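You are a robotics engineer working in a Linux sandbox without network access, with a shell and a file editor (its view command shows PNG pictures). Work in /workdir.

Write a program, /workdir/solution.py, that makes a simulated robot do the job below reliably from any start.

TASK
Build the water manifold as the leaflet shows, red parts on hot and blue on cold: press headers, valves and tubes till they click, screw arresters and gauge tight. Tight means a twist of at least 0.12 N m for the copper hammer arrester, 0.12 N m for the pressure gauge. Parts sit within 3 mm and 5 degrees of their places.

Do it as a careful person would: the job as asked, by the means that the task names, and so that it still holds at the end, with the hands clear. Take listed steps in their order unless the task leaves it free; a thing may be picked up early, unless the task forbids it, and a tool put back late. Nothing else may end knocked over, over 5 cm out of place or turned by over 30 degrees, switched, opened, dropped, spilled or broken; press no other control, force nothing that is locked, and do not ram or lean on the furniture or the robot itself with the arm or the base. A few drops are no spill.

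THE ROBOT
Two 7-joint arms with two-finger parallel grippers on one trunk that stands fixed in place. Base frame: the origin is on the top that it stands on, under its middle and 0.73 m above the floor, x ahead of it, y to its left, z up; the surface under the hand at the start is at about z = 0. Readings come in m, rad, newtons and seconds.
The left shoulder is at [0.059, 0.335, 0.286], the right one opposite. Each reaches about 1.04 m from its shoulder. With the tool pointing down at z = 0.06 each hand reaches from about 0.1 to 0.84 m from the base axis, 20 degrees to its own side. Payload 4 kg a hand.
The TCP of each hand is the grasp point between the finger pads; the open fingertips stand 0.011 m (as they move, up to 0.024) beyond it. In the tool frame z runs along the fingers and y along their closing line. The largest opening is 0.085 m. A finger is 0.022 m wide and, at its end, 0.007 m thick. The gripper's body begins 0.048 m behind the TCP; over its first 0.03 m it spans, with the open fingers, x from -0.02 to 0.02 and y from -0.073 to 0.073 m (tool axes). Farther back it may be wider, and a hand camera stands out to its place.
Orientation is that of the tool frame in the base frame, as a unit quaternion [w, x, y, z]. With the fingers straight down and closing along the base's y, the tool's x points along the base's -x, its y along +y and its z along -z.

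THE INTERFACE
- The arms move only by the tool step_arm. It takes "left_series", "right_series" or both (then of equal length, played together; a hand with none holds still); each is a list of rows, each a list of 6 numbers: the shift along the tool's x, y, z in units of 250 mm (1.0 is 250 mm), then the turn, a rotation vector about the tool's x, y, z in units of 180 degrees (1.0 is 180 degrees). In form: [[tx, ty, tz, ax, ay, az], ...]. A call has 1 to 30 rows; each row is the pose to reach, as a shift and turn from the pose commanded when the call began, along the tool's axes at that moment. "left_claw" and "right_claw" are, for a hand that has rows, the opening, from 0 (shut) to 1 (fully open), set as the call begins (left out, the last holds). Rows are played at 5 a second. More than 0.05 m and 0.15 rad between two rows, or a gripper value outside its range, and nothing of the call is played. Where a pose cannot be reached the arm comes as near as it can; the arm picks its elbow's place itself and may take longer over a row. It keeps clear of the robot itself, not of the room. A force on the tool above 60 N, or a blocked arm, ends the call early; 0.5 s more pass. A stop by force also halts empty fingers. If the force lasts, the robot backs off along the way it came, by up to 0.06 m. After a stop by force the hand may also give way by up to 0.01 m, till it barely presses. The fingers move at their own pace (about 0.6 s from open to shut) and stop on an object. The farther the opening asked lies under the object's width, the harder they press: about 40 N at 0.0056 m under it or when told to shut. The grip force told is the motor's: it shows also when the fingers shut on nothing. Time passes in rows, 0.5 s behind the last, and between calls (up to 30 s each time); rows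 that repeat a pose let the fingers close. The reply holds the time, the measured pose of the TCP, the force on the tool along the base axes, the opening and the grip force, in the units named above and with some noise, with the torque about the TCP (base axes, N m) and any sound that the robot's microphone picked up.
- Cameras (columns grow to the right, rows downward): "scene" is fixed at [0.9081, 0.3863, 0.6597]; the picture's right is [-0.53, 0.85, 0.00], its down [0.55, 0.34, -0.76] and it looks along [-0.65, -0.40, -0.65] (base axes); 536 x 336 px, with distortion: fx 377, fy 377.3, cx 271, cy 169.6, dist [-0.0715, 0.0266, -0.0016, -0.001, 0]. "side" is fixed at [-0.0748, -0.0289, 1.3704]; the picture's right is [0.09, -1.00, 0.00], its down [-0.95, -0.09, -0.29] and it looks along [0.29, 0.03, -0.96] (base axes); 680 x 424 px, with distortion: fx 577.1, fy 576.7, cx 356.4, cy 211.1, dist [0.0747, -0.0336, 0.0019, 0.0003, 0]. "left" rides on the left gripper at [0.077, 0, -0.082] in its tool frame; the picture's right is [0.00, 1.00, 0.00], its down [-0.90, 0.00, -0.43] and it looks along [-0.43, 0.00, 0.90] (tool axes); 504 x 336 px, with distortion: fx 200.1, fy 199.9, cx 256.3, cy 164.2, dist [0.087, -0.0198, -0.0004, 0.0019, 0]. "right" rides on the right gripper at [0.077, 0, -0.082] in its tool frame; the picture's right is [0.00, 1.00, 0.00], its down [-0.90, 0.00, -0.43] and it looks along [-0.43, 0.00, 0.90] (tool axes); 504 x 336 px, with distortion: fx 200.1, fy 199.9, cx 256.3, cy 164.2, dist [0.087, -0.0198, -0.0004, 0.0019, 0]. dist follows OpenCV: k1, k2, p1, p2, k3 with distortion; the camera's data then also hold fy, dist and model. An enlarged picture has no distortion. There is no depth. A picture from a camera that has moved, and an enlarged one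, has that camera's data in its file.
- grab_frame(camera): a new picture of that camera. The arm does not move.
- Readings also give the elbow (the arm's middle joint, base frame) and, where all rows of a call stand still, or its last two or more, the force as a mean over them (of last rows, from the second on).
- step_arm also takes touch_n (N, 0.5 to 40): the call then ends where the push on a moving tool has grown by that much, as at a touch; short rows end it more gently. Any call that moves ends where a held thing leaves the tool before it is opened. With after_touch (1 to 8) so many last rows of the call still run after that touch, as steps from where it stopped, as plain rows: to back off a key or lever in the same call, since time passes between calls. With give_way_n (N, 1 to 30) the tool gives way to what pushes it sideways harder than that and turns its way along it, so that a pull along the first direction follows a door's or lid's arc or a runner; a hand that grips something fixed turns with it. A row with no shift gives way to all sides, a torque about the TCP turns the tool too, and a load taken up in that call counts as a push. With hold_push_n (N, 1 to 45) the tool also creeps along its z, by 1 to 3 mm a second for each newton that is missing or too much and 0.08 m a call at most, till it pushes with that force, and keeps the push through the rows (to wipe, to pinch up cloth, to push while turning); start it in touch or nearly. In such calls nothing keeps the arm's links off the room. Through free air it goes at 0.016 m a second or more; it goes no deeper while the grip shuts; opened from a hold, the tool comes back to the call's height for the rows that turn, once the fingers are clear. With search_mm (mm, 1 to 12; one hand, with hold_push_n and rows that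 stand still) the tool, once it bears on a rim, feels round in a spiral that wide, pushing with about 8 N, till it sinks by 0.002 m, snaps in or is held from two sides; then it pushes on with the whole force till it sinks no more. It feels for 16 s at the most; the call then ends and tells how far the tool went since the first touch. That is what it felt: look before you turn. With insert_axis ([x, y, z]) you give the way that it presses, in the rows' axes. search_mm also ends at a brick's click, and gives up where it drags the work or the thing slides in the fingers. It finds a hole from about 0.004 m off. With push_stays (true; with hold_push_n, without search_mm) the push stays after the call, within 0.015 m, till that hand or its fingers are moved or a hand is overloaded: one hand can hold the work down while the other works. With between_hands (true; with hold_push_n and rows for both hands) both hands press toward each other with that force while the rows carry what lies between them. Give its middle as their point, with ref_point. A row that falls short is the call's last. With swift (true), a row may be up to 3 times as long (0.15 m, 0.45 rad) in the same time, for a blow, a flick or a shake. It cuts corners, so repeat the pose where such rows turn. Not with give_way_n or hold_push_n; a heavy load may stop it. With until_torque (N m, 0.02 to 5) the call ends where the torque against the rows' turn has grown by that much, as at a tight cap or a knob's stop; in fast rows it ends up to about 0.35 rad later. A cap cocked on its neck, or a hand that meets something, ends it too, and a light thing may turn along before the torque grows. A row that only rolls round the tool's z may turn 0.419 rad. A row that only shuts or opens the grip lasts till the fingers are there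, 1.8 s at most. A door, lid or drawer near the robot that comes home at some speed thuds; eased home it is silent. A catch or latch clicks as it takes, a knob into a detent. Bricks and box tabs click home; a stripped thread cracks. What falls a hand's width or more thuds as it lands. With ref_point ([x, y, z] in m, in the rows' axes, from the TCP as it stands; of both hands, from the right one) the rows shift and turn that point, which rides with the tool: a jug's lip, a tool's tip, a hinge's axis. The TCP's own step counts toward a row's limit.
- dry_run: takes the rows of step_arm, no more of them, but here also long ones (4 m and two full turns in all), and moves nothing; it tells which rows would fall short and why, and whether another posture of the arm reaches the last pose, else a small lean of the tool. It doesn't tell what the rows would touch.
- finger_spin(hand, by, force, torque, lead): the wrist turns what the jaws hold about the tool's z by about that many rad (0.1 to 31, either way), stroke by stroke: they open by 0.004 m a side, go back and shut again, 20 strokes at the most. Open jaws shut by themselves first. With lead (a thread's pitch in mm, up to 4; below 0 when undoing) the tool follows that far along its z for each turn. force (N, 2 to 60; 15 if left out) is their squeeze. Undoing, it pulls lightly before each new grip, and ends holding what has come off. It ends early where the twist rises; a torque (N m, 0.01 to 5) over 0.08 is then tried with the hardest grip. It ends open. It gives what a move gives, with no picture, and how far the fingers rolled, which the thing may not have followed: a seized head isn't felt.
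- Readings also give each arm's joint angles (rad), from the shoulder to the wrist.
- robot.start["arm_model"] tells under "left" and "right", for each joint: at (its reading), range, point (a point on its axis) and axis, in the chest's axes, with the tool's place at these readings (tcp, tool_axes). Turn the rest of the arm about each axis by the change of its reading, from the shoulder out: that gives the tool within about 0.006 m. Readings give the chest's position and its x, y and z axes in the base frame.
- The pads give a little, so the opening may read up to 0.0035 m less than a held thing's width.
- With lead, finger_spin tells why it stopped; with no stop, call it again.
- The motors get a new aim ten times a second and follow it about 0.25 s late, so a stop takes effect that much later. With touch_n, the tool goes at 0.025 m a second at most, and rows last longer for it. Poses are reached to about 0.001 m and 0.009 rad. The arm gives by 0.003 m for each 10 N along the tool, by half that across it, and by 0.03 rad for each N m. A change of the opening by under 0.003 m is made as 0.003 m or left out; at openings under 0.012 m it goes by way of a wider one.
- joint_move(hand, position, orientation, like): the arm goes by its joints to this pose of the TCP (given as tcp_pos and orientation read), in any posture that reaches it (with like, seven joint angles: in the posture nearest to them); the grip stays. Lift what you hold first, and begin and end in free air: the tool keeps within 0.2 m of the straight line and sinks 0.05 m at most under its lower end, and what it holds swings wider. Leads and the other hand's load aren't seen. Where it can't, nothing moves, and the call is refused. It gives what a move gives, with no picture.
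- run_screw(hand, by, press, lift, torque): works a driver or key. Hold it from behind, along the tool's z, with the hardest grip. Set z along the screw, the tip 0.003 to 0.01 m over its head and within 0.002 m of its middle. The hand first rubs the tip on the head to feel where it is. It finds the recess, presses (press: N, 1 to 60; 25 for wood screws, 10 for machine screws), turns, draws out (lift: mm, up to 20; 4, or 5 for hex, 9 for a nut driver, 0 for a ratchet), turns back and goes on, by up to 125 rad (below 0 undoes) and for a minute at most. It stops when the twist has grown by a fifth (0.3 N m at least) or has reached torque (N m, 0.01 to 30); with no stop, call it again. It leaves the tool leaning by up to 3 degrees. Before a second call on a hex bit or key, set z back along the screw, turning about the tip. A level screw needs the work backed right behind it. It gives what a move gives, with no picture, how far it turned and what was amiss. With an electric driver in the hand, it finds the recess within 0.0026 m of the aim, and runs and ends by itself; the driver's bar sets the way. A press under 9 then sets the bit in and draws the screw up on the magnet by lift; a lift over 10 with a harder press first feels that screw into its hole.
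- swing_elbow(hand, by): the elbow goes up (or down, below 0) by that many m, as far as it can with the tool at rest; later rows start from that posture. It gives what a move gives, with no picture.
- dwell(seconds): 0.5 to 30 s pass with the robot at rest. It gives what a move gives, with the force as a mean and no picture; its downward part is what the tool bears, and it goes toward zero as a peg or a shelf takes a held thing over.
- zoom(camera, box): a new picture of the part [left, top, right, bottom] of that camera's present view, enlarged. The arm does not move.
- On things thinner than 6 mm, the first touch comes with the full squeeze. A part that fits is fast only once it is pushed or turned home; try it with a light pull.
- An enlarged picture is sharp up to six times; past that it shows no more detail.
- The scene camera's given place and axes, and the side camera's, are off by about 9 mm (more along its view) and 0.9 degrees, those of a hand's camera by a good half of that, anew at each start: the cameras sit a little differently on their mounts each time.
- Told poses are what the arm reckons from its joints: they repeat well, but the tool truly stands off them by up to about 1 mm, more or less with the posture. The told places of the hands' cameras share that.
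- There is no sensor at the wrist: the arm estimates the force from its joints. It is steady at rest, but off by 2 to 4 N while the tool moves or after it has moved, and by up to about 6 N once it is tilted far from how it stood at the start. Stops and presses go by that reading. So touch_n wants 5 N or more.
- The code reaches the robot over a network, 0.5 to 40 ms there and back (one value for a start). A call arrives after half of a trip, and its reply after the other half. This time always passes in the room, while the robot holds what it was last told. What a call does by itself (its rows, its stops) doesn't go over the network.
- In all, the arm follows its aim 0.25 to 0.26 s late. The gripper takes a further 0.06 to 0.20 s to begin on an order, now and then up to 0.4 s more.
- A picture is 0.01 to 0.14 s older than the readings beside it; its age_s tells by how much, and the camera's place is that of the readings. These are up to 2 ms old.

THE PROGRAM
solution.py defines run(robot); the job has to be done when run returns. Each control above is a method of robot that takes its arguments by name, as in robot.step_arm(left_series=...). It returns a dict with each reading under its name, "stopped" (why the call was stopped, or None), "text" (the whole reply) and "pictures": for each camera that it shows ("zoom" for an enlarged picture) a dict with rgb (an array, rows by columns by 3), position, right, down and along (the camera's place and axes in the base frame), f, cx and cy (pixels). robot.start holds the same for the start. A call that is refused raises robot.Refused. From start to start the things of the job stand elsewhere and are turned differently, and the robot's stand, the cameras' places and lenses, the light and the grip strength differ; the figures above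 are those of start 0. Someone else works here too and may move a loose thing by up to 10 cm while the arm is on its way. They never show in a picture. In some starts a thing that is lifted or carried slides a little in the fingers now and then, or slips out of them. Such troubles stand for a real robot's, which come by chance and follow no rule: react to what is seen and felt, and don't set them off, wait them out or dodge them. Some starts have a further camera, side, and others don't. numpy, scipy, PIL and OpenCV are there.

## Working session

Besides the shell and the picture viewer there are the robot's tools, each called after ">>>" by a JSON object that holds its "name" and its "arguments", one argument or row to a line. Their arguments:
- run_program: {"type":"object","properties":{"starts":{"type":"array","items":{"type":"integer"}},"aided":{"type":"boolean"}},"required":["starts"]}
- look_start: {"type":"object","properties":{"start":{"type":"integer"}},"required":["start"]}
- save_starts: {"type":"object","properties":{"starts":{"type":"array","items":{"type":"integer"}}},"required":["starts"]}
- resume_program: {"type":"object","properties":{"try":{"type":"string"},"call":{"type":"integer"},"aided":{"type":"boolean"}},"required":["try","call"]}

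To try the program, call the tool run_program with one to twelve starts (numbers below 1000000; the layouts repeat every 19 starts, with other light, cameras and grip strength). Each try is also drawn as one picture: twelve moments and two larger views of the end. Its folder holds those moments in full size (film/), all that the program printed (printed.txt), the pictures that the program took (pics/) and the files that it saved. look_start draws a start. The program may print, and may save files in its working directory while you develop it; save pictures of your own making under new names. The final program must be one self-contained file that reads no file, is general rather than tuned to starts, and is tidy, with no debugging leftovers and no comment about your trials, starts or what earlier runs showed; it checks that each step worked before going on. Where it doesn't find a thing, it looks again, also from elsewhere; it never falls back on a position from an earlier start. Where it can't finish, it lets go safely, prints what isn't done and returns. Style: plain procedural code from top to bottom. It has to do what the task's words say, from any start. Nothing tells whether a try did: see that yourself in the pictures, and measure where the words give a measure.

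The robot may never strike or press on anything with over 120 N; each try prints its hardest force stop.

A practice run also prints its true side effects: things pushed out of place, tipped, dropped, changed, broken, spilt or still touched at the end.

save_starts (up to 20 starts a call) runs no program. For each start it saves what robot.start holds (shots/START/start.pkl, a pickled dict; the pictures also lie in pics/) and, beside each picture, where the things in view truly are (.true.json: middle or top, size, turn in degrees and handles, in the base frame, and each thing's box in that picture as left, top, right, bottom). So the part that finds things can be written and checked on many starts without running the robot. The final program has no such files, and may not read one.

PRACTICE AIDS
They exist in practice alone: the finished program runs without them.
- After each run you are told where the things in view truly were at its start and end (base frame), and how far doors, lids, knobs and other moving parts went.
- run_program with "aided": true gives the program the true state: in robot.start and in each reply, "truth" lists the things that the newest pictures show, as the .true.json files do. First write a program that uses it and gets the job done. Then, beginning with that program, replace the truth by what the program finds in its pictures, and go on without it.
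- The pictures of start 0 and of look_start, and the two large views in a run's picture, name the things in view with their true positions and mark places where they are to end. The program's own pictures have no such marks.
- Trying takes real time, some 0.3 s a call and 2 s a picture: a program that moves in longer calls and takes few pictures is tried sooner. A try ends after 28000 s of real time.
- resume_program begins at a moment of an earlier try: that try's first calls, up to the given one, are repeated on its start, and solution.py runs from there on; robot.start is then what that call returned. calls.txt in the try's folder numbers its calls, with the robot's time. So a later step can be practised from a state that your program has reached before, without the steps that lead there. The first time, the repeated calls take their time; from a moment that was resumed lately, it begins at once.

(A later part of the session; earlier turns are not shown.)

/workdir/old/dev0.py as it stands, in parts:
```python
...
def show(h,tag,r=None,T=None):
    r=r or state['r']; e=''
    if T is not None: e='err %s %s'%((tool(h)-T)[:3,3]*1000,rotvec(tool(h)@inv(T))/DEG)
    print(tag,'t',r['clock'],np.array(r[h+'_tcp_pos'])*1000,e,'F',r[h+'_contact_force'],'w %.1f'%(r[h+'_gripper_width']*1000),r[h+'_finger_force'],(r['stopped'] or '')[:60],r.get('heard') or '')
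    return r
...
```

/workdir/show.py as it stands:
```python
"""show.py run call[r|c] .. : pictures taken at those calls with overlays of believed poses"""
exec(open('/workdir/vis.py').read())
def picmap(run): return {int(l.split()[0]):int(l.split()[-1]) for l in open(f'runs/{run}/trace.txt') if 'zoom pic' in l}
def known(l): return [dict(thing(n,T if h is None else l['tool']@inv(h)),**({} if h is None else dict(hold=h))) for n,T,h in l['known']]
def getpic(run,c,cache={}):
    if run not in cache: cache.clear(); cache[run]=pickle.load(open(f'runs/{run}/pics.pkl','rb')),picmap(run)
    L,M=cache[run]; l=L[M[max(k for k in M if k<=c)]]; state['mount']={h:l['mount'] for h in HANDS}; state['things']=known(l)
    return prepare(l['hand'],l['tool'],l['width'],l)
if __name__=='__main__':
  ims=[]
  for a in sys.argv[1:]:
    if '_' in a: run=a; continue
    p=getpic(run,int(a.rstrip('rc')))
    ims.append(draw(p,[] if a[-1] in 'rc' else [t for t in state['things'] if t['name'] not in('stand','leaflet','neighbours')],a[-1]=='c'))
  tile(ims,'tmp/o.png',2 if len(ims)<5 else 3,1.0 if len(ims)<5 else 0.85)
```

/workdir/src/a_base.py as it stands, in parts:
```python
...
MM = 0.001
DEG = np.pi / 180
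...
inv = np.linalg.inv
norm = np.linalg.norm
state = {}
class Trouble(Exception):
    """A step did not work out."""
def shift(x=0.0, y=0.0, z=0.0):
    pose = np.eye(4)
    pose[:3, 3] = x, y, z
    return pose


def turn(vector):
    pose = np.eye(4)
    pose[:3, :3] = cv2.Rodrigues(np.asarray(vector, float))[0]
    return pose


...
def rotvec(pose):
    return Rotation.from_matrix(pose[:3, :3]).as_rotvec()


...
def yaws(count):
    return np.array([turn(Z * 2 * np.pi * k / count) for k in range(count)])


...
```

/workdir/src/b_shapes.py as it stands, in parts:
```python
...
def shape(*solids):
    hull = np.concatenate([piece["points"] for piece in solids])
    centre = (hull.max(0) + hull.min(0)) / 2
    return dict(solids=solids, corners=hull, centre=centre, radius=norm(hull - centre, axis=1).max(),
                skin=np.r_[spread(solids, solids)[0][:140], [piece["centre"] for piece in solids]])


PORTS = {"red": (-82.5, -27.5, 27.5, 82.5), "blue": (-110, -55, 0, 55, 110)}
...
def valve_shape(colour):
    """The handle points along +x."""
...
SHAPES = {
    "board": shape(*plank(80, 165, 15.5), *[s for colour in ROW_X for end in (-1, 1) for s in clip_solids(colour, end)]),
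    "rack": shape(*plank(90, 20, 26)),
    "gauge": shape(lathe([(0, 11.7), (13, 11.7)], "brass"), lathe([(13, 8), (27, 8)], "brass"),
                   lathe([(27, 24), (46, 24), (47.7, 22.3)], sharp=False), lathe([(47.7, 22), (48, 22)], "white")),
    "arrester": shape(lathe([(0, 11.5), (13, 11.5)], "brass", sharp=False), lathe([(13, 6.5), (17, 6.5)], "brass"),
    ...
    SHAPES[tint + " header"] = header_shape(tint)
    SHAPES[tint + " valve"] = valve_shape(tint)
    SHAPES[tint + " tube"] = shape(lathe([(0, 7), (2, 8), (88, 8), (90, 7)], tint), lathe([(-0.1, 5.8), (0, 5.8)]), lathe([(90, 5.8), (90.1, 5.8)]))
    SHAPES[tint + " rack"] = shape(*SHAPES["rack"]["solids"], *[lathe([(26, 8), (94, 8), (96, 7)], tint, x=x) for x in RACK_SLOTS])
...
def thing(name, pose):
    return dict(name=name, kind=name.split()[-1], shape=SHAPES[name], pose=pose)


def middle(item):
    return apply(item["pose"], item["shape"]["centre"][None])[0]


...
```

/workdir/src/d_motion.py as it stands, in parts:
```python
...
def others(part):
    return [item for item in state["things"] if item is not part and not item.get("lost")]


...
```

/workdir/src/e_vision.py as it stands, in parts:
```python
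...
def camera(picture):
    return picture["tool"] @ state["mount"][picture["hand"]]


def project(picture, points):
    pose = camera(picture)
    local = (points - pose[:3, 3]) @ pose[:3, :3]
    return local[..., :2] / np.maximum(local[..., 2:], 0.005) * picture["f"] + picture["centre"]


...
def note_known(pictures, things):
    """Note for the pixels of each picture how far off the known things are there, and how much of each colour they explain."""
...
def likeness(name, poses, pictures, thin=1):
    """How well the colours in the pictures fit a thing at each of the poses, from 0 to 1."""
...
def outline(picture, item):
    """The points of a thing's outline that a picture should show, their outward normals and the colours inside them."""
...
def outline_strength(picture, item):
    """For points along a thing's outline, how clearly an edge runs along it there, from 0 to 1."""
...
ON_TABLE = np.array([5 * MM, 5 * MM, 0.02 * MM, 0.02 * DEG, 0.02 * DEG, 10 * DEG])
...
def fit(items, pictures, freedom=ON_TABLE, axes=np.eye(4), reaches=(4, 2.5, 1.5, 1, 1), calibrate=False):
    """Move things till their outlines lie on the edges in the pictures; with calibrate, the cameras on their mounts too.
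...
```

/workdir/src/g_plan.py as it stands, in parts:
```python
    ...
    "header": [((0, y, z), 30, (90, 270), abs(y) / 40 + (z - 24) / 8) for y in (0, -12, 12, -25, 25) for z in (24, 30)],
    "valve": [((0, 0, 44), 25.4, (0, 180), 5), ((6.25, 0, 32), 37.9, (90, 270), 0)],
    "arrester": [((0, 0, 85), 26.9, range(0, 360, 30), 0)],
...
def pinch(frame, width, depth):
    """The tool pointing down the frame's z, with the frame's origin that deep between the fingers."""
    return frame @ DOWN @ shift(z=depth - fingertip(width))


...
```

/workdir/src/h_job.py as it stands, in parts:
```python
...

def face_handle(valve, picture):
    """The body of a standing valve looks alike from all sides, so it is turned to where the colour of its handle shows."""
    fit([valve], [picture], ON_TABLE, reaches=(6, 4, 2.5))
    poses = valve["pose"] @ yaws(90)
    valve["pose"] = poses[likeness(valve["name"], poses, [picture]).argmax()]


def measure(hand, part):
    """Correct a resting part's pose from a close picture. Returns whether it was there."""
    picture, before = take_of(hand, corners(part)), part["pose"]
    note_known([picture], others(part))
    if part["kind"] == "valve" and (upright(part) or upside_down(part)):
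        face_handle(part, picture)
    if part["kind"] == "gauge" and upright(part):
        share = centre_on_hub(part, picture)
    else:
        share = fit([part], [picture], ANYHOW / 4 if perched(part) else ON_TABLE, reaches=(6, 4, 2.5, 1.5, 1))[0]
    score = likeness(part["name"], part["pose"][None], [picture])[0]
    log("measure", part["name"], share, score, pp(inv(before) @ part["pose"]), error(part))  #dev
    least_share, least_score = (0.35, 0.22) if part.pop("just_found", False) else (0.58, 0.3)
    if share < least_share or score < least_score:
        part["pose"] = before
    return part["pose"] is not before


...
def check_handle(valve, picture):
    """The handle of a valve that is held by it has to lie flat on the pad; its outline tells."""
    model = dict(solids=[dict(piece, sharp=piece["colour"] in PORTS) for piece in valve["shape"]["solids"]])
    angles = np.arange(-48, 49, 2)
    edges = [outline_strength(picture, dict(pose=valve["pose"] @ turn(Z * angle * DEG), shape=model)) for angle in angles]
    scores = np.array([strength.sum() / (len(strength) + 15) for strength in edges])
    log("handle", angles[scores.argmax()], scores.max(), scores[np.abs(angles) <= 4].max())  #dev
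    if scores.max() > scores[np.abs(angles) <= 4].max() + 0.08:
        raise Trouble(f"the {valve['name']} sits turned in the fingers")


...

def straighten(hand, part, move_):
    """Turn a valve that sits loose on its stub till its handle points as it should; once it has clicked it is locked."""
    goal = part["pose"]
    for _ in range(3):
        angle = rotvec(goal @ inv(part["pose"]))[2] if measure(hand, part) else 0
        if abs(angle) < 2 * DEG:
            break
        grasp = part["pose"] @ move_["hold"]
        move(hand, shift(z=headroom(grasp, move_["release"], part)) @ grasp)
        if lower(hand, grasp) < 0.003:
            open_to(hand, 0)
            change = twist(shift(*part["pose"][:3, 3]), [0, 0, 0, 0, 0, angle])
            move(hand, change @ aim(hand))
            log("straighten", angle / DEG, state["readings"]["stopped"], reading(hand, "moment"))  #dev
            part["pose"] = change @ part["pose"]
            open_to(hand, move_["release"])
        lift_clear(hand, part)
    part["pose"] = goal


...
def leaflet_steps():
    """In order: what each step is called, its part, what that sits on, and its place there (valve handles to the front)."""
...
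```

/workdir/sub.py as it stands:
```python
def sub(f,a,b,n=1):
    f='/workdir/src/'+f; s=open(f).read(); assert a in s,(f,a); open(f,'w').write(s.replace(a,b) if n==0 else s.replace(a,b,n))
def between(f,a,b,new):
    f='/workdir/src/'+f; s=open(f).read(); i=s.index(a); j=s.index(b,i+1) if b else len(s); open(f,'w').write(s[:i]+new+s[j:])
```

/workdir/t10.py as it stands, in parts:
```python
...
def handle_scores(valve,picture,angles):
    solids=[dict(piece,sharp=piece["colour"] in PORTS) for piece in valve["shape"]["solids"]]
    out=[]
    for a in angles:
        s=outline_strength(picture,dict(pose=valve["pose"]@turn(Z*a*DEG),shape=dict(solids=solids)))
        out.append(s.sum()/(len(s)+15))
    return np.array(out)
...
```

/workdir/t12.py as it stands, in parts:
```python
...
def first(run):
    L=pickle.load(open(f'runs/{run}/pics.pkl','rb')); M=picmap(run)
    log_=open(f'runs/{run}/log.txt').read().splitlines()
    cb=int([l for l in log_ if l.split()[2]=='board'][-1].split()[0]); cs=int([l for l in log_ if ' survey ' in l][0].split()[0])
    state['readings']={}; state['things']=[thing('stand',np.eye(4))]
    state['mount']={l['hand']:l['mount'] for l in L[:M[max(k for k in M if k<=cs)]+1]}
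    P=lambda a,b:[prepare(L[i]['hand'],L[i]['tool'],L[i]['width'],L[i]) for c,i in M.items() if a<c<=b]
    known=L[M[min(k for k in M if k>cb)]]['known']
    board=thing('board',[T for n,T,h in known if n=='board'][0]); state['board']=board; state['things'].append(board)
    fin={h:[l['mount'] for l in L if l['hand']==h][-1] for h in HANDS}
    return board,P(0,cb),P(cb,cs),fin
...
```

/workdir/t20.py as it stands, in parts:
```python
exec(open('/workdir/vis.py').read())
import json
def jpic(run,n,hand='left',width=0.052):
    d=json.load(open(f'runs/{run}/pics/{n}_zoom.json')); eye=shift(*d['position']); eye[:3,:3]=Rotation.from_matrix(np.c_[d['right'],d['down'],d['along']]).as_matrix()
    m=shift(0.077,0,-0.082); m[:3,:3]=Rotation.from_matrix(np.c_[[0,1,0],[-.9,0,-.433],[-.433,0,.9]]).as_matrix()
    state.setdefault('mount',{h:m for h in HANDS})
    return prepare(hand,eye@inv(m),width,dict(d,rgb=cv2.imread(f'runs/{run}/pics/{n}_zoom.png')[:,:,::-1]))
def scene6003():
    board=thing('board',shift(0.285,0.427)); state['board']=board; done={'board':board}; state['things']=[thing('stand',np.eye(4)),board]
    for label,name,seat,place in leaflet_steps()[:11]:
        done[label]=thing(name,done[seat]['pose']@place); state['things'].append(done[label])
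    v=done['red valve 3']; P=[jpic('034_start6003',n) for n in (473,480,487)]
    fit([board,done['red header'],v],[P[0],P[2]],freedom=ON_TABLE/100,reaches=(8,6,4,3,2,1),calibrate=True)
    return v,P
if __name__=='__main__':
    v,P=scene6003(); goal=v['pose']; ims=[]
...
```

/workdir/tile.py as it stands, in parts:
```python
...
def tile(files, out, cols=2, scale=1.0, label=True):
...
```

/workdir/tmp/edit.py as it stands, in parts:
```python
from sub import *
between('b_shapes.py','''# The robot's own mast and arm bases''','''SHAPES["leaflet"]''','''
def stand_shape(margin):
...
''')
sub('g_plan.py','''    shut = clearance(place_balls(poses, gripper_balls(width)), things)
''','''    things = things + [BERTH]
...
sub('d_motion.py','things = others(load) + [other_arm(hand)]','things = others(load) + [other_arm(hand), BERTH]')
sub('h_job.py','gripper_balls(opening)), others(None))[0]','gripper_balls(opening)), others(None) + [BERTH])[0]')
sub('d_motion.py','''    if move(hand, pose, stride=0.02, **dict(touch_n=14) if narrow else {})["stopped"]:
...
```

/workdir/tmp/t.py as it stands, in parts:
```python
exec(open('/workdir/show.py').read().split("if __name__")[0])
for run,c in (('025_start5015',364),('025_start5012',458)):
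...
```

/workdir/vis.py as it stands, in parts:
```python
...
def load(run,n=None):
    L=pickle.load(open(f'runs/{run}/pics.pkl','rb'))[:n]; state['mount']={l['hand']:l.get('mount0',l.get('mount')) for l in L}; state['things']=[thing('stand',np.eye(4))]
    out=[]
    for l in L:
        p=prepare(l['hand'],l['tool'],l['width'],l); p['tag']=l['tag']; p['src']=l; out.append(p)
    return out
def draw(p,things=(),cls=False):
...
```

View /workdir/tmp/o.png

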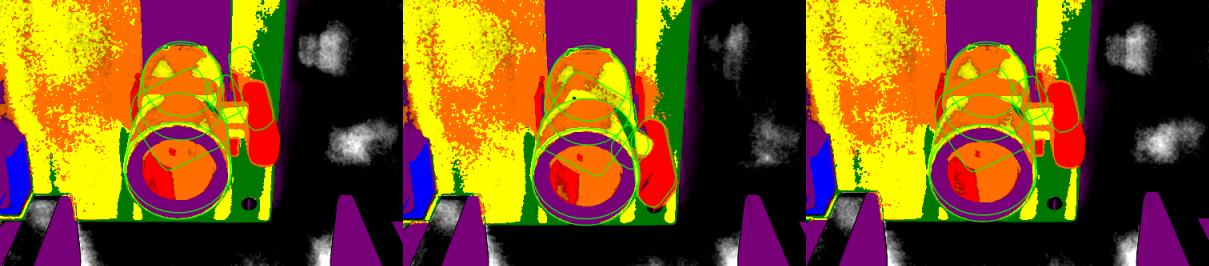

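```bash
cd /workdir && python - <<'EOF'
from sub import *
sub('b_shapes.py','''    SHAPES[tint + " valve"] = valve_shape(tint)
''','''    SHAPES[tint + " valve"] = valve = valve_shape(tint)
    SHAPES[tint + " handle"] = dict(valve, solids=[dict(piece, colour=None, sharp=False) for piece in valve["solids"][:-1]] + [valve["solids"][-1]])
''')
between('h_job.py','def face_handle','def measure','''def handle_scores(valve, picture, poses):
    """For a valve at each of the poses, how well its handle's colour shows in the picture, and how well its outline."""
    name = valve["name"].replace("valve", "handle")
    edges = [outline_strength(picture, dict(pose=pose, shape=SHAPES[name])) for pose in poses]
    return likeness(name, poses, [picture]), np.array([strength.sum() / (len(strength) + 15) for strength in edges])


def face_handle(valve, picture):
    """The body of a standing valve looks alike from all sides, so it is turned to where its handle shows."""
    fit([valve], [picture], ON_TABLE, reaches=(6, 4, 2.5, 1.5))
    poses = valve["pose"] @ yaws(120)
    colour, edges = handle_scores(valve, picture, poses)
    valve["pose"] = poses[(colour + edges).argmax()]


''')
EOF
cat > t21.py <<'EOF'
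exec(open('/workdir/show.py').read().split("if __name__")[0])
exec(open('/workdir/t20.py').read().split("import json")[1].join(['import json','']).split("if __name__")[0])
import re
def old_face(valve,picture):
    fit([valve], [picture], ON_TABLE, reaches=(6, 4, 2.5)); poses = valve["pose"] @ yaws(90); valve["pose"] = poses[likeness(valve["name"], poses, [picture]).argmax()]
def report(tag,v,p,start,true=None):
    out=[]
    for f in (old_face,face_handle):
        v['pose']=start; f(v,p); s=fit([v],[p],ON_TABLE,reaches=(6,4,2.5,1.5,1))[0]; out.append(rotvec(v['pose']@inv(start))[2]/DEG)
    A=np.arange(120)*3; c,e=handle_scores(v,p,v['pose']@yaws(120)); far=(A>9)&(A<351); t=c+e
    return tag,round(out[0],1),round(out[1],1),round(c[0],2),round(e[0],2),round(t[0]-t[far].max(),2),A[far][t[far].argmax()],round(likeness(v['name'],v['pose'][None],[p])[0],2)
if sys.argv[1]=='j':
    v,P=scene6003(); g=v['pose']
    for p in P: note_known([p],others(v)); print(*report('6003',v,p,g))
else:
  for run in sys.argv[1:]:
    run=os.path.basename(run)
    for l in open(f'runs/{run}/log.txt'):
        w=l.split()
        if w[2:3]==['measure'] and w[4]=='valve' and float(w[5])>0.35:
            p=getpic(run,int(w[0])); eye=camera(p)
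            vs=[t for t in state['things'] if t['name']==w[3]+' valve']
            v=min(vs,key=lambda t:norm(project(p,middle(t))-p['size']/2)+1e4*(norm(middle(t)-eye[:3,3])>0.25))
            if abs(v['pose'][2,2])<0.98: continue
            note_known([p],others(v)); print(*report(run[:13]+':'+w[0],v,p,v['pose']),flush=True)
EOF
python t21.py j; (OMP_NUM_THREADS=1 python t21.py runs/025_* runs/028_* runs/033_* > tmp/a.txt 2>&1 & OMP_NUM_THREADS=1 python t21.py runs/026_* runs/029_*  > tmp/b.txt 2>&1; wait); cat tmp/a.txt tmp/b.txt > tmp/c.txt; wc -l tmp/c.txt; awk '{d=$2-$3; if (d<0) d=-d; if (d>1 || $6<0.2) print}' tmp/c.txt | head -60
```

```text
6003 28.6 -0.7 0.86 0.61 0.42 12 0.5
6003 -31.3 -31.3 0.92 0.61 0.42 348 0.57
6003 28.3 -0.7 0.86 0.62 0.38 12 0.52
269 tmp/c.txt
025_start5010:497 12.3 -10.1 0.0 0.1 -0.19 144 0.75
025_start5010:510 -14.2 137.6 0.06 0.25 -0.04 195 0.13
025_start5010:517 1.1 136.9 0.06 0.27 -0.01 252 0.13
025_start5012:420 -0.1 -0.1 0.87 0.68 0.17 348 0.62
026_start5034:362 0.3 -0.0 0.92 0.57 0.18 12 0.77
026_start5053:344 3.7 0.0 0.9 0.63 0.26 15 0.78
```

```bash
cd /workdir && awk '$1>=490 && $1<=540' runs/025_start5010/log.txt | cut -c1-170; python show.py 025_start5010 497 510 517 517c; sort -k6 -n tmp/c.txt | head -12
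```

```text
 490 1423.6 set down red valve -0.356
 492 1426.3 move red valve place left 7.147 (437.3 416.3 58.1 | -0.0 8.0 180.0) -> (242.2 309.4 52.0 | 179.9 0.0 -0.0)
 497 1437.6 measure red valve 0.873 0.802 (-1.0 0.7 -0.0 | 12.3 -0.0 -0.0) E[0.2 -1.7 0.0 y-91 t0 z[0, 60]]
 500 1442.2 grip red valve 24.800 E[0.2 -1.7 0.0 y-91 t0 z[0, 60]]
 505 1453.0 hold [0.81 0.72 0.55] (0.0 0.0 0.0 | -0.0 0.0 0.0) E[0.2 -1.3 0.2 y-103 t0 z[91, 151]]
 505 1453.0 seat red header 0.839 (-0.5 0.1 -0.0 | -0.0 0.0 -0.0) E[-0.4 0.0 -0.5 y-90 t0 z[18, 69]]
 507 1455.8 touch red valve (-0.2 0.1 1.6 | 0.1 0.1 0.2)
 510 1458.2 measure red valve 0.872 0.428 (0.2 0.2 -0.0 | -14.2 -0.0 -0.0) E[-0.5 -0.1 -1.0 y-105 t0 z[53, 113]]
 514 1464.2 straighten 14.191 None [-0.07  0.05  0.04]
 517 1466.4 measure red valve 0.855 0.402 (-0.1 -0.1 -0.0 | 1.1 -0.0 -0.0) E[-0.6 0.4 -1.0 y-91 t0 z[53, 113]]
 521 1481.4 fingertips 0.553
 522 1483.3 pressed 38 snap (241.8 308.8 135.8 | -0.2 0.3 -179.8) [-6.3  2.1 36.6]
 524 1484.9 fastened red valve True E[-0.5 -0.4 -0.0 y-91 t0 z[52, 112]]
 524 1484.9 move blue tube place left 0.299 (299.7 -88.3 78.7 | -0.1 -0.0 -180.0) -> (328.4 228.4 94.0 | 29.9 -0.0 -0.0)
 529 1496.8 measure blue tube 0.934 0.656 (0.6 0.3 -0.0 | -5.2 -0.0 -0.0) E[0.3 0.0 0.0 y-90 t0 z[6, 96]]
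 532 1501.6 grip blue tube 15.600 E[0.3 0.0 0.0 y-90 t0 z[6, 96]]
 538 1513.9 hold [0.86 0.76 0.6 ] (-0.0 0.0 0.0 | 0.0 -0.0 0.0) E[0.6 0.8 -0.3 y-60 t0 z[133, 223]]
 538 1513.9 seat blue valve 0.896 (0.4 1.6 0.0 | 0.0 -0.0 0.0) E[-0.3 -0.1 -0.0 y-89 t0 z[52, 112]]
 540 1514.8 line up [0.83 0.84] [-0.339 -0.252] [-0.255 -0.244]
025_start5010:497 12.3 -10.1 0.0 0.1 -0.19 144 0.75
025_start5010:510 -14.2 137.6 0.06 0.25 -0.04 195 0.13
025_start5010:517 1.1 136.9 0.06 0.27 -0.01 252 0.13
025_start5012:420 -0.1 -0.1 0.87 0.68 0.17 348 0.62
026_start5034:362 0.3 -0.0 0.92 0.57 0.18 12 0.77
028_start5012:358 0.5 0.5 0.65 0.73 0.22 12 0.65
029_start5033:279 0.5 0.7 0.79 0.74 0.25 12 0.66
033_start5069:385 0.4 0.4 0.94 0.59 0.25 348 0.83
026_start5053:344 3.7 0.0 0.9 0.63 0.26 15 0.78
025_start5022:389 -0.0 -0.0 0.96 0.62 0.29 348 0.9
033_start5069:378 4.3 4.3 0.93 0.63 0.29 348 0.81
026_start5050:400 1.2 1.2 0.73 0.75 0.3 348 0.69
```

View /workdir/tmp/o.png

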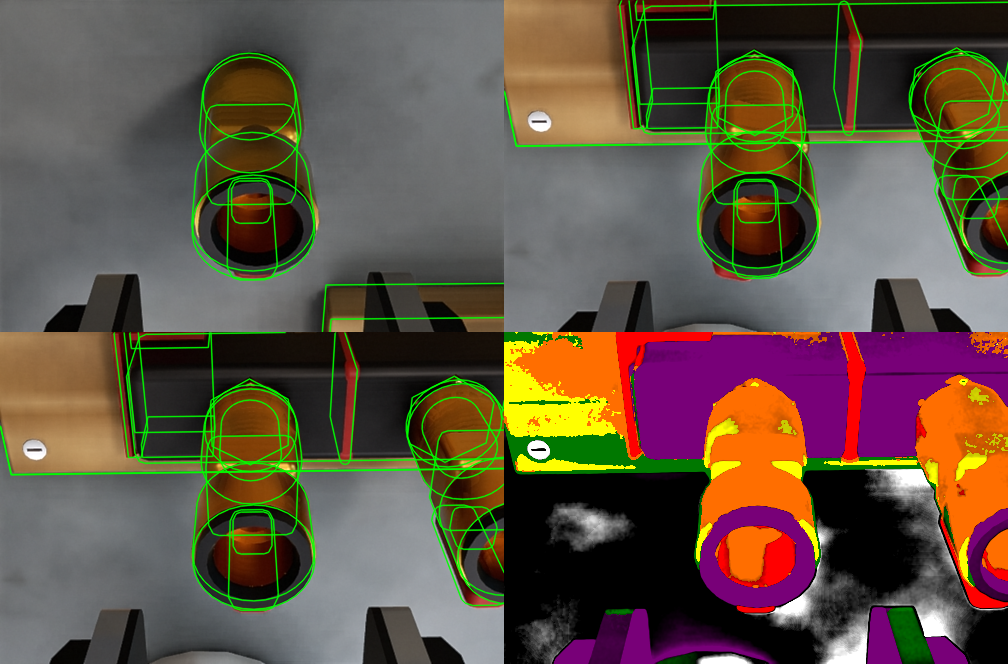

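```bash
cd /workdir && python - <<'EOF'
from sub import *
between('h_job.py','def handle_scores','def measure','''def handle_edges(valve, picture, poses):
    """For a valve at each of the poses, how clearly the outline of its handle shows in the picture."""
    edges = [outline_strength(picture, dict(pose=pose, shape=SHAPES[valve["name"] + " handle"])) for pose in poses]
    return np.array([strength.sum() / (len(strength) + 15) for strength in edges])


def face_handle(valve, picture):
    """The body of a standing valve looks alike from all sides, so it is turned to where its handle shows or may be hidden."""
    fit([valve], [picture], ON_TABLE, reaches=(6, 4, 2.5, 1.5))
    poses = valve["pose"] @ yaws(120)
    colour = likeness(valve["name"] + " handle", poses, [picture])
    valve["pose"] = poses[(np.where(colour > 0, colour, 0.35) + handle_edges(valve, picture, poses)).argmax()]


''')
sub('b_shapes.py','SHAPES[tint + " handle"] = dict(valve, solids=[dict(piece, colour=None, sharp=False) for piece in valve["solids"][:-1]] + [valve["solids"][-1]])',
 'SHAPES[tint + " valve handle"] = shape(*[dict(piece, colour=None, sharp=False) for piece in valve["solids"][:-1]], valve["solids"][-1])')
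between('h_job.py','''    model = dict(solids=[dict(piece, sharp=piece["colour"] in PORTS)''','''    log("handle"''','''    angles = np.arange(-48, 49, 2)
    scores = handle_edges(valve, picture, [valve["pose"] @ turn(Z * angle * DEG) for angle in angles])
''')
sub('g_plan.py','"valve": [((0, 0, 44), 25.4, (0, 180), 5), ((6.25, 0, 32), 37.9, (90, 270), 0)],','"valve": [((6.25, 0, 32), 37.9, (90, 270), 0), ((0, 0, 44), 25.4, (180,), 5), ((0, 0, 44), 25.4, (0,), 10)],')
between('h_job.py','def straighten','        grasp = part["pose"] @ move_["hold"]','''def straighten(hand, part, move_):
    """Turn a valve that sits loose on its stub till its handle points as it should; once it has clicked it is locked."""
    goal = part["pose"]
    for last in (False, False, False, True):
        angle = rotvec(goal @ inv(part["pose"]))[2] if measure(hand, part) else 0
        if abs(angle) < 2.5 * DEG:
            break
        if last:
            raise Trouble(f"the handle of the {part['name']} would not stand straight")
''')
EOF
sed -i "s/c,e=handle_scores(v,p,v\['pose'\]@yaws(120))/Q=v['pose']@yaws(120); c=likeness(v['name']+' handle',Q,[p]); c=np.where(c>0,c,0.35); e=handle_edges(v,p,Q)/" t21.py
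python t21.py j; (OMP_NUM_THREADS=1 python t21.py runs/025_* runs/028_* runs/033_* > tmp/a.txt 2>&1 & OMP_NUM_THREADS=1 python t21.py runs/026_* runs/029_*  > tmp/b.txt 2>&1; wait); cat tmp/a.txt tmp/b.txt > tmp/c.txt; wc -l tmp/c.txt; awk '{d=$2-$3; if (d<0) d=-d; if (d>1 || $6<0.2) print}' tmp/c.txt | head -60; sed -n '/^def straighten/,/^def carry_out/p' src/h_job.py
```

```text
6003 28.6 -0.7 0.86 0.61 0.42 12 0.5
6003 -31.3 -31.3 0.92 0.61 0.42 348 0.57
6003 28.3 -0.7 0.86 0.62 0.38 12 0.52
269 tmp/c.txt
025_start5010:497 12.3 -10.1 0.35 0.1 0.0 345 0.75
025_start5010:510 -14.2 -14.1 0.35 0.29 0.03 45 0.43
025_start5010:517 1.1 6.4 0.35 0.21 -0.0 24 0.4
025_start5012:420 -0.1 -0.1 0.87 0.68 0.17 348 0.62
026_start5034:362 0.3 -0.0 0.92 0.57 0.18 12 0.77
026_start5053:344 3.7 0.0 0.9 0.63 0.26 15 0.78
def straighten(hand, part, move_):
    """Turn a valve that sits loose on its stub till its handle points as it should; once it has clicked it is locked."""
    goal = part["pose"]
    for last in (False, False, False, True):
        angle = rotvec(goal @ inv(part["pose"]))[2] if measure(hand, part) else 0
        if abs(angle) < 2.5 * DEG:
            break
        if last:
            raise Trouble(f"the handle of the {part['name']} would not stand straight")
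        grasp = part["pose"] @ move_["hold"]
        move(hand, shift(z=headroom(grasp, move_["release"], part)) @ grasp)
        if lower(hand, grasp) < 0.003:
            open_to(hand, 0)
            change = twist(shift(*part["pose"][:3, 3]), [0, 0, 0, 0, 0, angle])
            move(hand, change @ aim(hand))
            log("straighten", angle / DEG, state["readings"]["stopped"], reading(hand, "moment"))  #dev
            part["pose"] = change @ part["pose"]
            open_to(hand, move_["release"])
        lift_clear(hand, part)
    part["pose"] = goal


def fasten(hand, part, move_, seat):
    """Put the held part on its seat and press or screw it home."""
    clicks = state["clicks"]
    goal = insert(hand, part, move_["goal"], seat)
    may_be_turned = part["kind"] == "valve" and move_["width"] < 0.03
    if part["kind"] in SCREWED:
        part["loose"] = not screw_tight(hand)
    elif state["clicks"] == clicks and not may_be_turned:
        press(hand, 30)
    let_go(hand, part, move_["release"])
    part["pose"] = goal
    if part["kind"] not in SCREWED:
        if state["clicks"] == clicks and part["kind"] == "valve":
            straighten(hand, part, move_)
        if state["clicks"] == clicks:
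            press_with_fingertips(hand, part)
        part["loose"] = state["clicks"] == clicks
    if part["loose"] and part["kind"] in END_OVER_END:
        # It only clicks the right way up, and its two ends look alike.
        part["pose"] = goal @ END_OVER_END[part["kind"]] if part.get("doubtful") else goal
        part["doubtful"] = not part.get("doubtful")
    log("fastened", part["name"], not part["loose"], error(part))  #dev


def carry_out(part, move_, seat):
```

```bash
cd /workdir && python - <<'EOF'
from sub import *
sub('g_plan.py',', ((0, 0, 44), 25.4, (180,), 5), ((0, 0, 44), 25.4, (0,), 10)],',', ((0, 0, 44), 25.4, (180,), 5)],')
EOF
cat > sheet.py <<'EOF'
"""sheet.py run first last [cols scale]: contact sheet of a run's zoom pictures"""
import cv2,sys,glob,numpy as np
run,a,b=sys.argv[1],int(sys.argv[2]),int(sys.argv[3]); cols=int(sys.argv[4]) if len(sys.argv)>4 else 6; s=float(sys.argv[5]) if len(sys.argv)>5 else 0.45
F=sorted((int(f.split('/')[-1].split('_')[0]),f) for f in glob.glob(f'/workdir/runs/{run}/pics/*_zoom.png')); ims=[]
for n,f in F:
    if a<=n<=b:
        i=cv2.resize(cv2.imread(f),(int(504*s),int(336*s)),interpolation=cv2.INTER_AREA); cv2.putText(i,str(n),(3,14),0,0.5,(0,255,0),2); ims.append(i)
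ims+=[ims[0]*0]*(-len(ims)%cols); cv2.imwrite('/workdir/tmp/o.png',np.vstack([np.hstack(ims[k:k+cols]) for k in range(0,len(ims),cols)]))
EOF
python sheet.py 034_start6001 235 520 7 0.4
```

```text
(no output)
```

View /workdir/tmp/o.png

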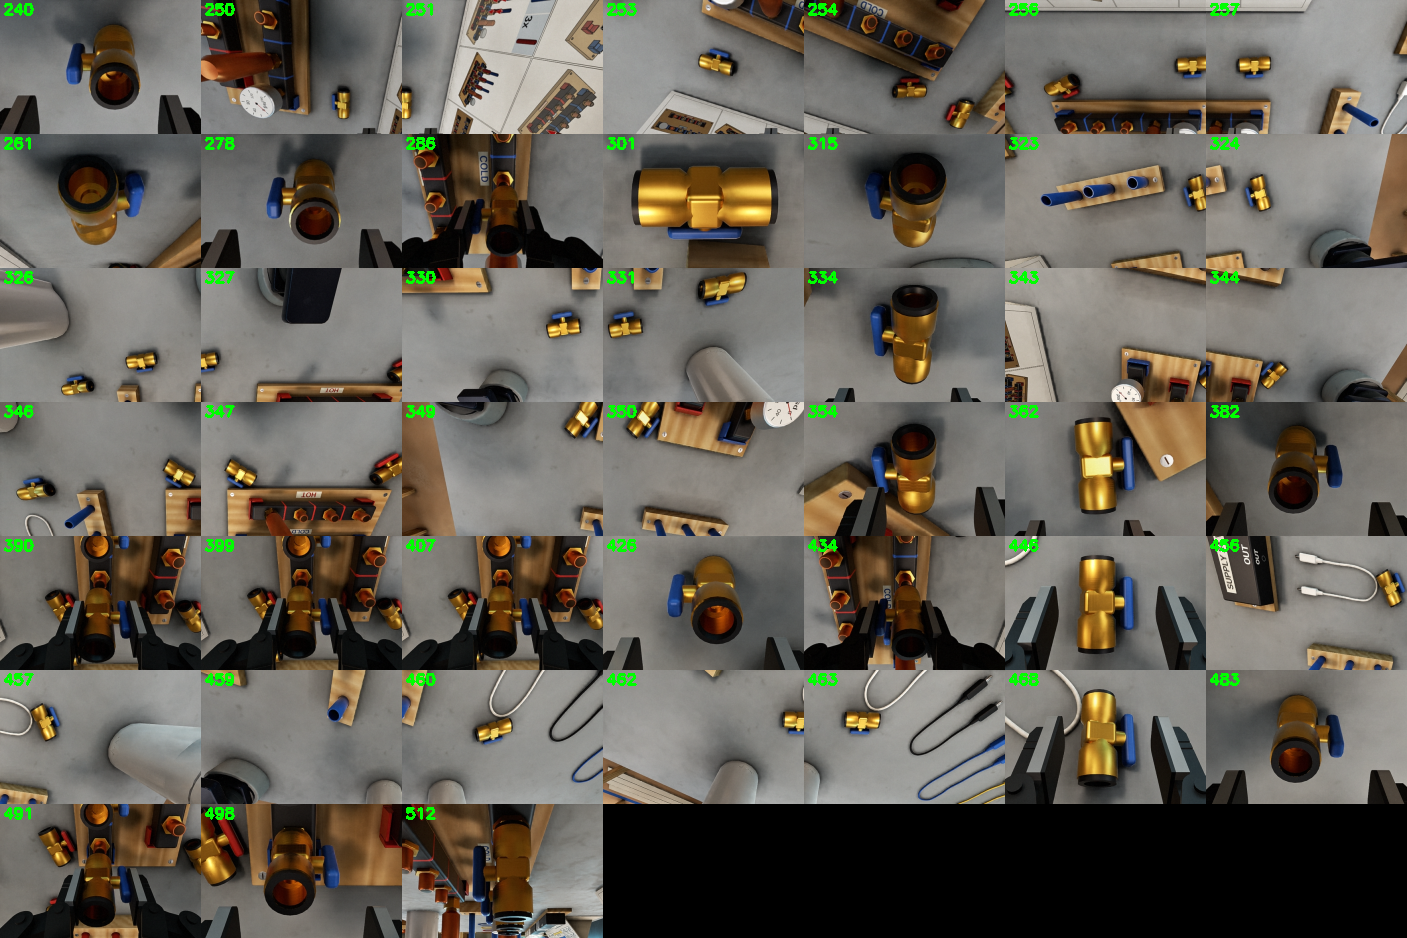

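```bash
cd /workdir && python - <<'EOF'
import cv2,numpy as np,json
N=(382,390,407,434)
ims=[(255*(cv2.imread(f'/workdir/runs/034_start6001/pics/{n}_zoom.png')/255)**0.7).astype(np.uint8) for n in N]
for i,n in zip(ims,N): cv2.putText(i,str(n),(5,20),0,0.7,(0,255,0),2)
cv2.imwrite('/workdir/tmp/o.png',np.vstack([np.hstack(ims[:2]),np.hstack(ims[2:])]))
for n in (286,382,390,399,407,426,434,491):
    d=json.load(open(f'/workdir/runs/034_start6001/pics/{n}_zoom.json')); print(n,d['position'],d['along'],d['f'])
EOF
grep -n zoom runs/034_start6001/calls.txt | awk '{print $1}' | cut -d: -f1 | tr '\n' ' ' | cut -c1-700
```

```text
286 [0.322, 0.2042, 0.2169] [-0.0018, -0.4307, -0.9025] 399.2
382 [0.4674, 0.236, 0.1819] [-0.1481, -0.4043, -0.9025] 733.2
390 [0.3217, 0.1036, 0.2189] [-0.0031, 0.4269, -0.9043] 359.5
399 [0.3228, 0.1042, 0.2151] [-0.0052, 0.4315, -0.9021] 349.4
407 [0.3223, 0.1038, 0.2147] [-0.0059, 0.4308, -0.9024] 349.4
426 [0.4674, -0.1441, 0.1824] [-0.1468, 0.4064, -0.9019] 740.9
434 [0.3209, 0.2591, 0.2176] [-0.0, -0.4317, -0.902] 361.7
491 [0.3216, 0.1588, 0.2183] [-0.0027, 0.4277, -0.9039] 361.4
1 2 6 7 9 10 12 13 15 16 18 19 21 22 24 25 29 30 32 33 35 36 38 39 41 42 44 45 46 47 53 61 71 80 90 92 93 95 96 98 99 105 113 123 139 146 156 171 180 191 208 217 218 220 221 223 224 228 244 251 266 279 287 288 290 291 293 294 297 306 307 309 310 312 313 316 324 343 351 359 367 385 393 405 414 415 417 418 420 421 425 440 448 455 468 485 500 508 520 534 555 564 573 586 601 610 620 632 649 658 670 679 681 692 700 702 715 724 726 736 744 746 754 761 763 771 780 781 783 784 786 787 789 790 792 793 795 796 799 807 809 
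```

View /workdir/tmp/o.png

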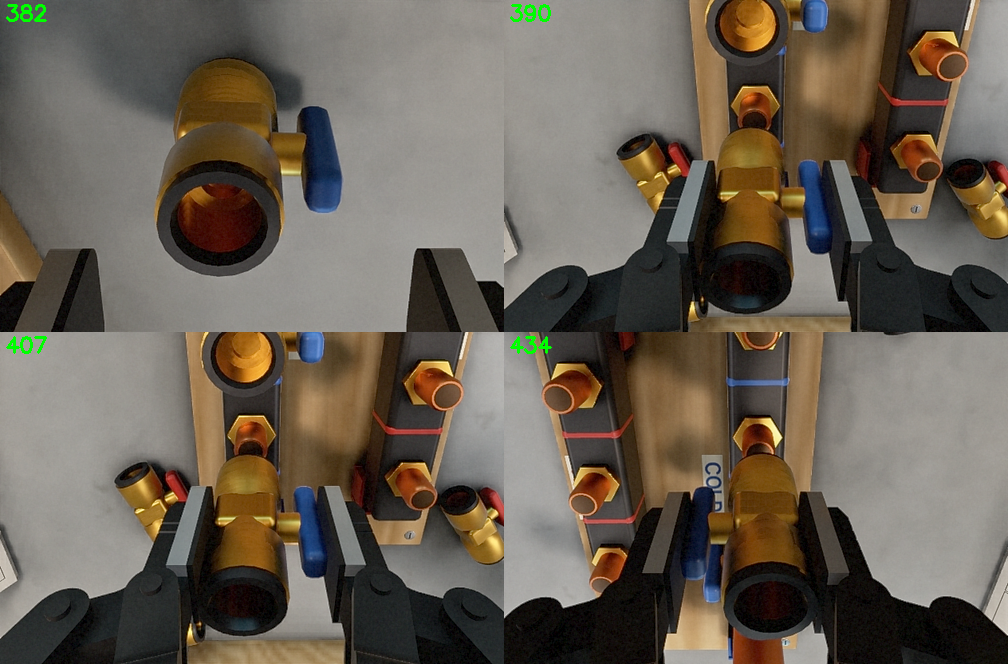

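```bash
cd /workdir && cat > t22.py <<'EOF'
exec(open('/workdir/t20.py').read().split("if __name__")[0])
board=thing('board',shift(0.285,0.1265)); state['board']=board; done={'board':board}; state['things']=[thing('stand',np.eye(4)),board]
for label,name,seat,place in leaflet_steps()[:6]:
    done[label]=thing(name,done[seat]['pose']@place); state['things'].append(done[label])
P=[jpic('034_start6001',n,width=0.0379) for n in (390,399,407)]
print(fit([board,done['red header'],done['blue header'],done['blue valve 1']],P,freedom=ON_TABLE/5,reaches=(8,6,4,3,2,1),calibrate=True))
ims=[]
for p in P:
    hold=pinch(shift(6.25*MM,0,0.032)@turn(Z*np.pi/2),0.0379,0.01)
    if (p['tool']@inv(hold))[0,0]>0: hold=pinch(shift(6.25*MM,0,0.032)@turn(-Z*np.pi/2),0.0379,0.01)
    exp=p['tool']@inv(hold); v=thing('blue valve',exp); res=[]
    for dz in (-9,-6,-3,0,3,6):
        for tilt in (-12,-6,0,6,12):
            v['pose']=exp@shift(z=0.032+dz*MM)@turn(X*tilt*DEG)@shift(z=-0.032)
            s=fit([v],[p],np.r_[np.array([3,3,5])*MM,np.full(3,6*DEG)],reaches=(4,2.5,1.5,1))[0]; res.append((s,outline_strength(p,v).mean(),v['pose']))
    res.sort(key=lambda r:-r[0]-r[1]); print([ (round(a,2),round(b,2),pp(inv(exp)@c)) for a,b,c in res[:3]])
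    for slide, sideways, tilt, doubt in ((0.01, 0.01, 0.01, 0), (6, 0.01, 0.01, 0.1), (5, 3, 6, 0.25)):
        v['pose']=exp; s=fit([v], [p], np.r_[np.array([sideways, sideways, slide]) * MM, np.full(3, tilt * DEG)], reaches=(7, 4, 2.5, 1.5, 1))[0]; print('   ',round(s,2),pp(inv(exp)@v['pose']))
    v['pose']=res[0][2]; ims.append(draw(p,[v]))
tile(ims,'tmp/o.png',3,0.9)
EOF
python t22.py
```

```text
[np.float64(0.8625), np.float64(0.782392026578073), np.float64(0.5231416549789621), np.float64(0.6600985221674877)]
[(np.float64(0.77), np.float64(0.79), '(-1.4 0.1 1.9 | -2.1 1.6 1.3)'), (np.float64(0.77), np.float64(0.79), '(-1.4 0.1 1.9 | -2.1 1.6 1.4)'), (np.float64(0.76), np.float64(0.79), '(-1.4 0.1 1.9 | -2.1 1.6 1.4)')]
    0.48 (-0.0 -0.0 0.0 | -0.0 0.0 0.0)
    0.67 (0.0 0.0 2.7 | -0.0 -0.0 0.0)
    0.76 (-1.4 0.1 1.8 | -2.1 1.6 1.5)
[(np.float64(0.79), np.float64(0.8), '(-1.5 -0.1 1.9 | -1.9 1.6 1.3)'), (np.float64(0.78), np.float64(0.8), '(-1.4 -0.1 1.9 | -1.9 1.6 1.3)'), (np.float64(0.79), np.float64(0.79), '(-1.4 -0.1 1.8 | -2.0 1.6 1.4)')]
    0.52 (-0.0 -0.0 0.0 | -0.0 0.0 0.0)
    0.68 (0.0 0.0 2.7 | -0.0 -0.0 0.0)
    0.78 (-1.4 -0.0 1.8 | -1.9 1.6 1.4)
[(np.float64(0.77), np.float64(0.82), '(-1.4 0.0 2.0 | -1.9 1.5 1.4)'), (np.float64(0.76), np.float64(0.81), '(-1.4 0.1 2.0 | -1.9 1.5 1.6)'), (np.float64(0.76), np.float64(0.81), '(-1.4 0.0 1.9 | -1.9 1.5 1.5)')]
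    0.48 (-0.0 -0.0 0.0 | -0.0 0.0 0.0)
    0.68 (0.0 0.0 2.9 | -0.0 -0.0 0.0)
    0.76 (-1.4 0.0 1.9 | -1.9 1.5 1.6)
```

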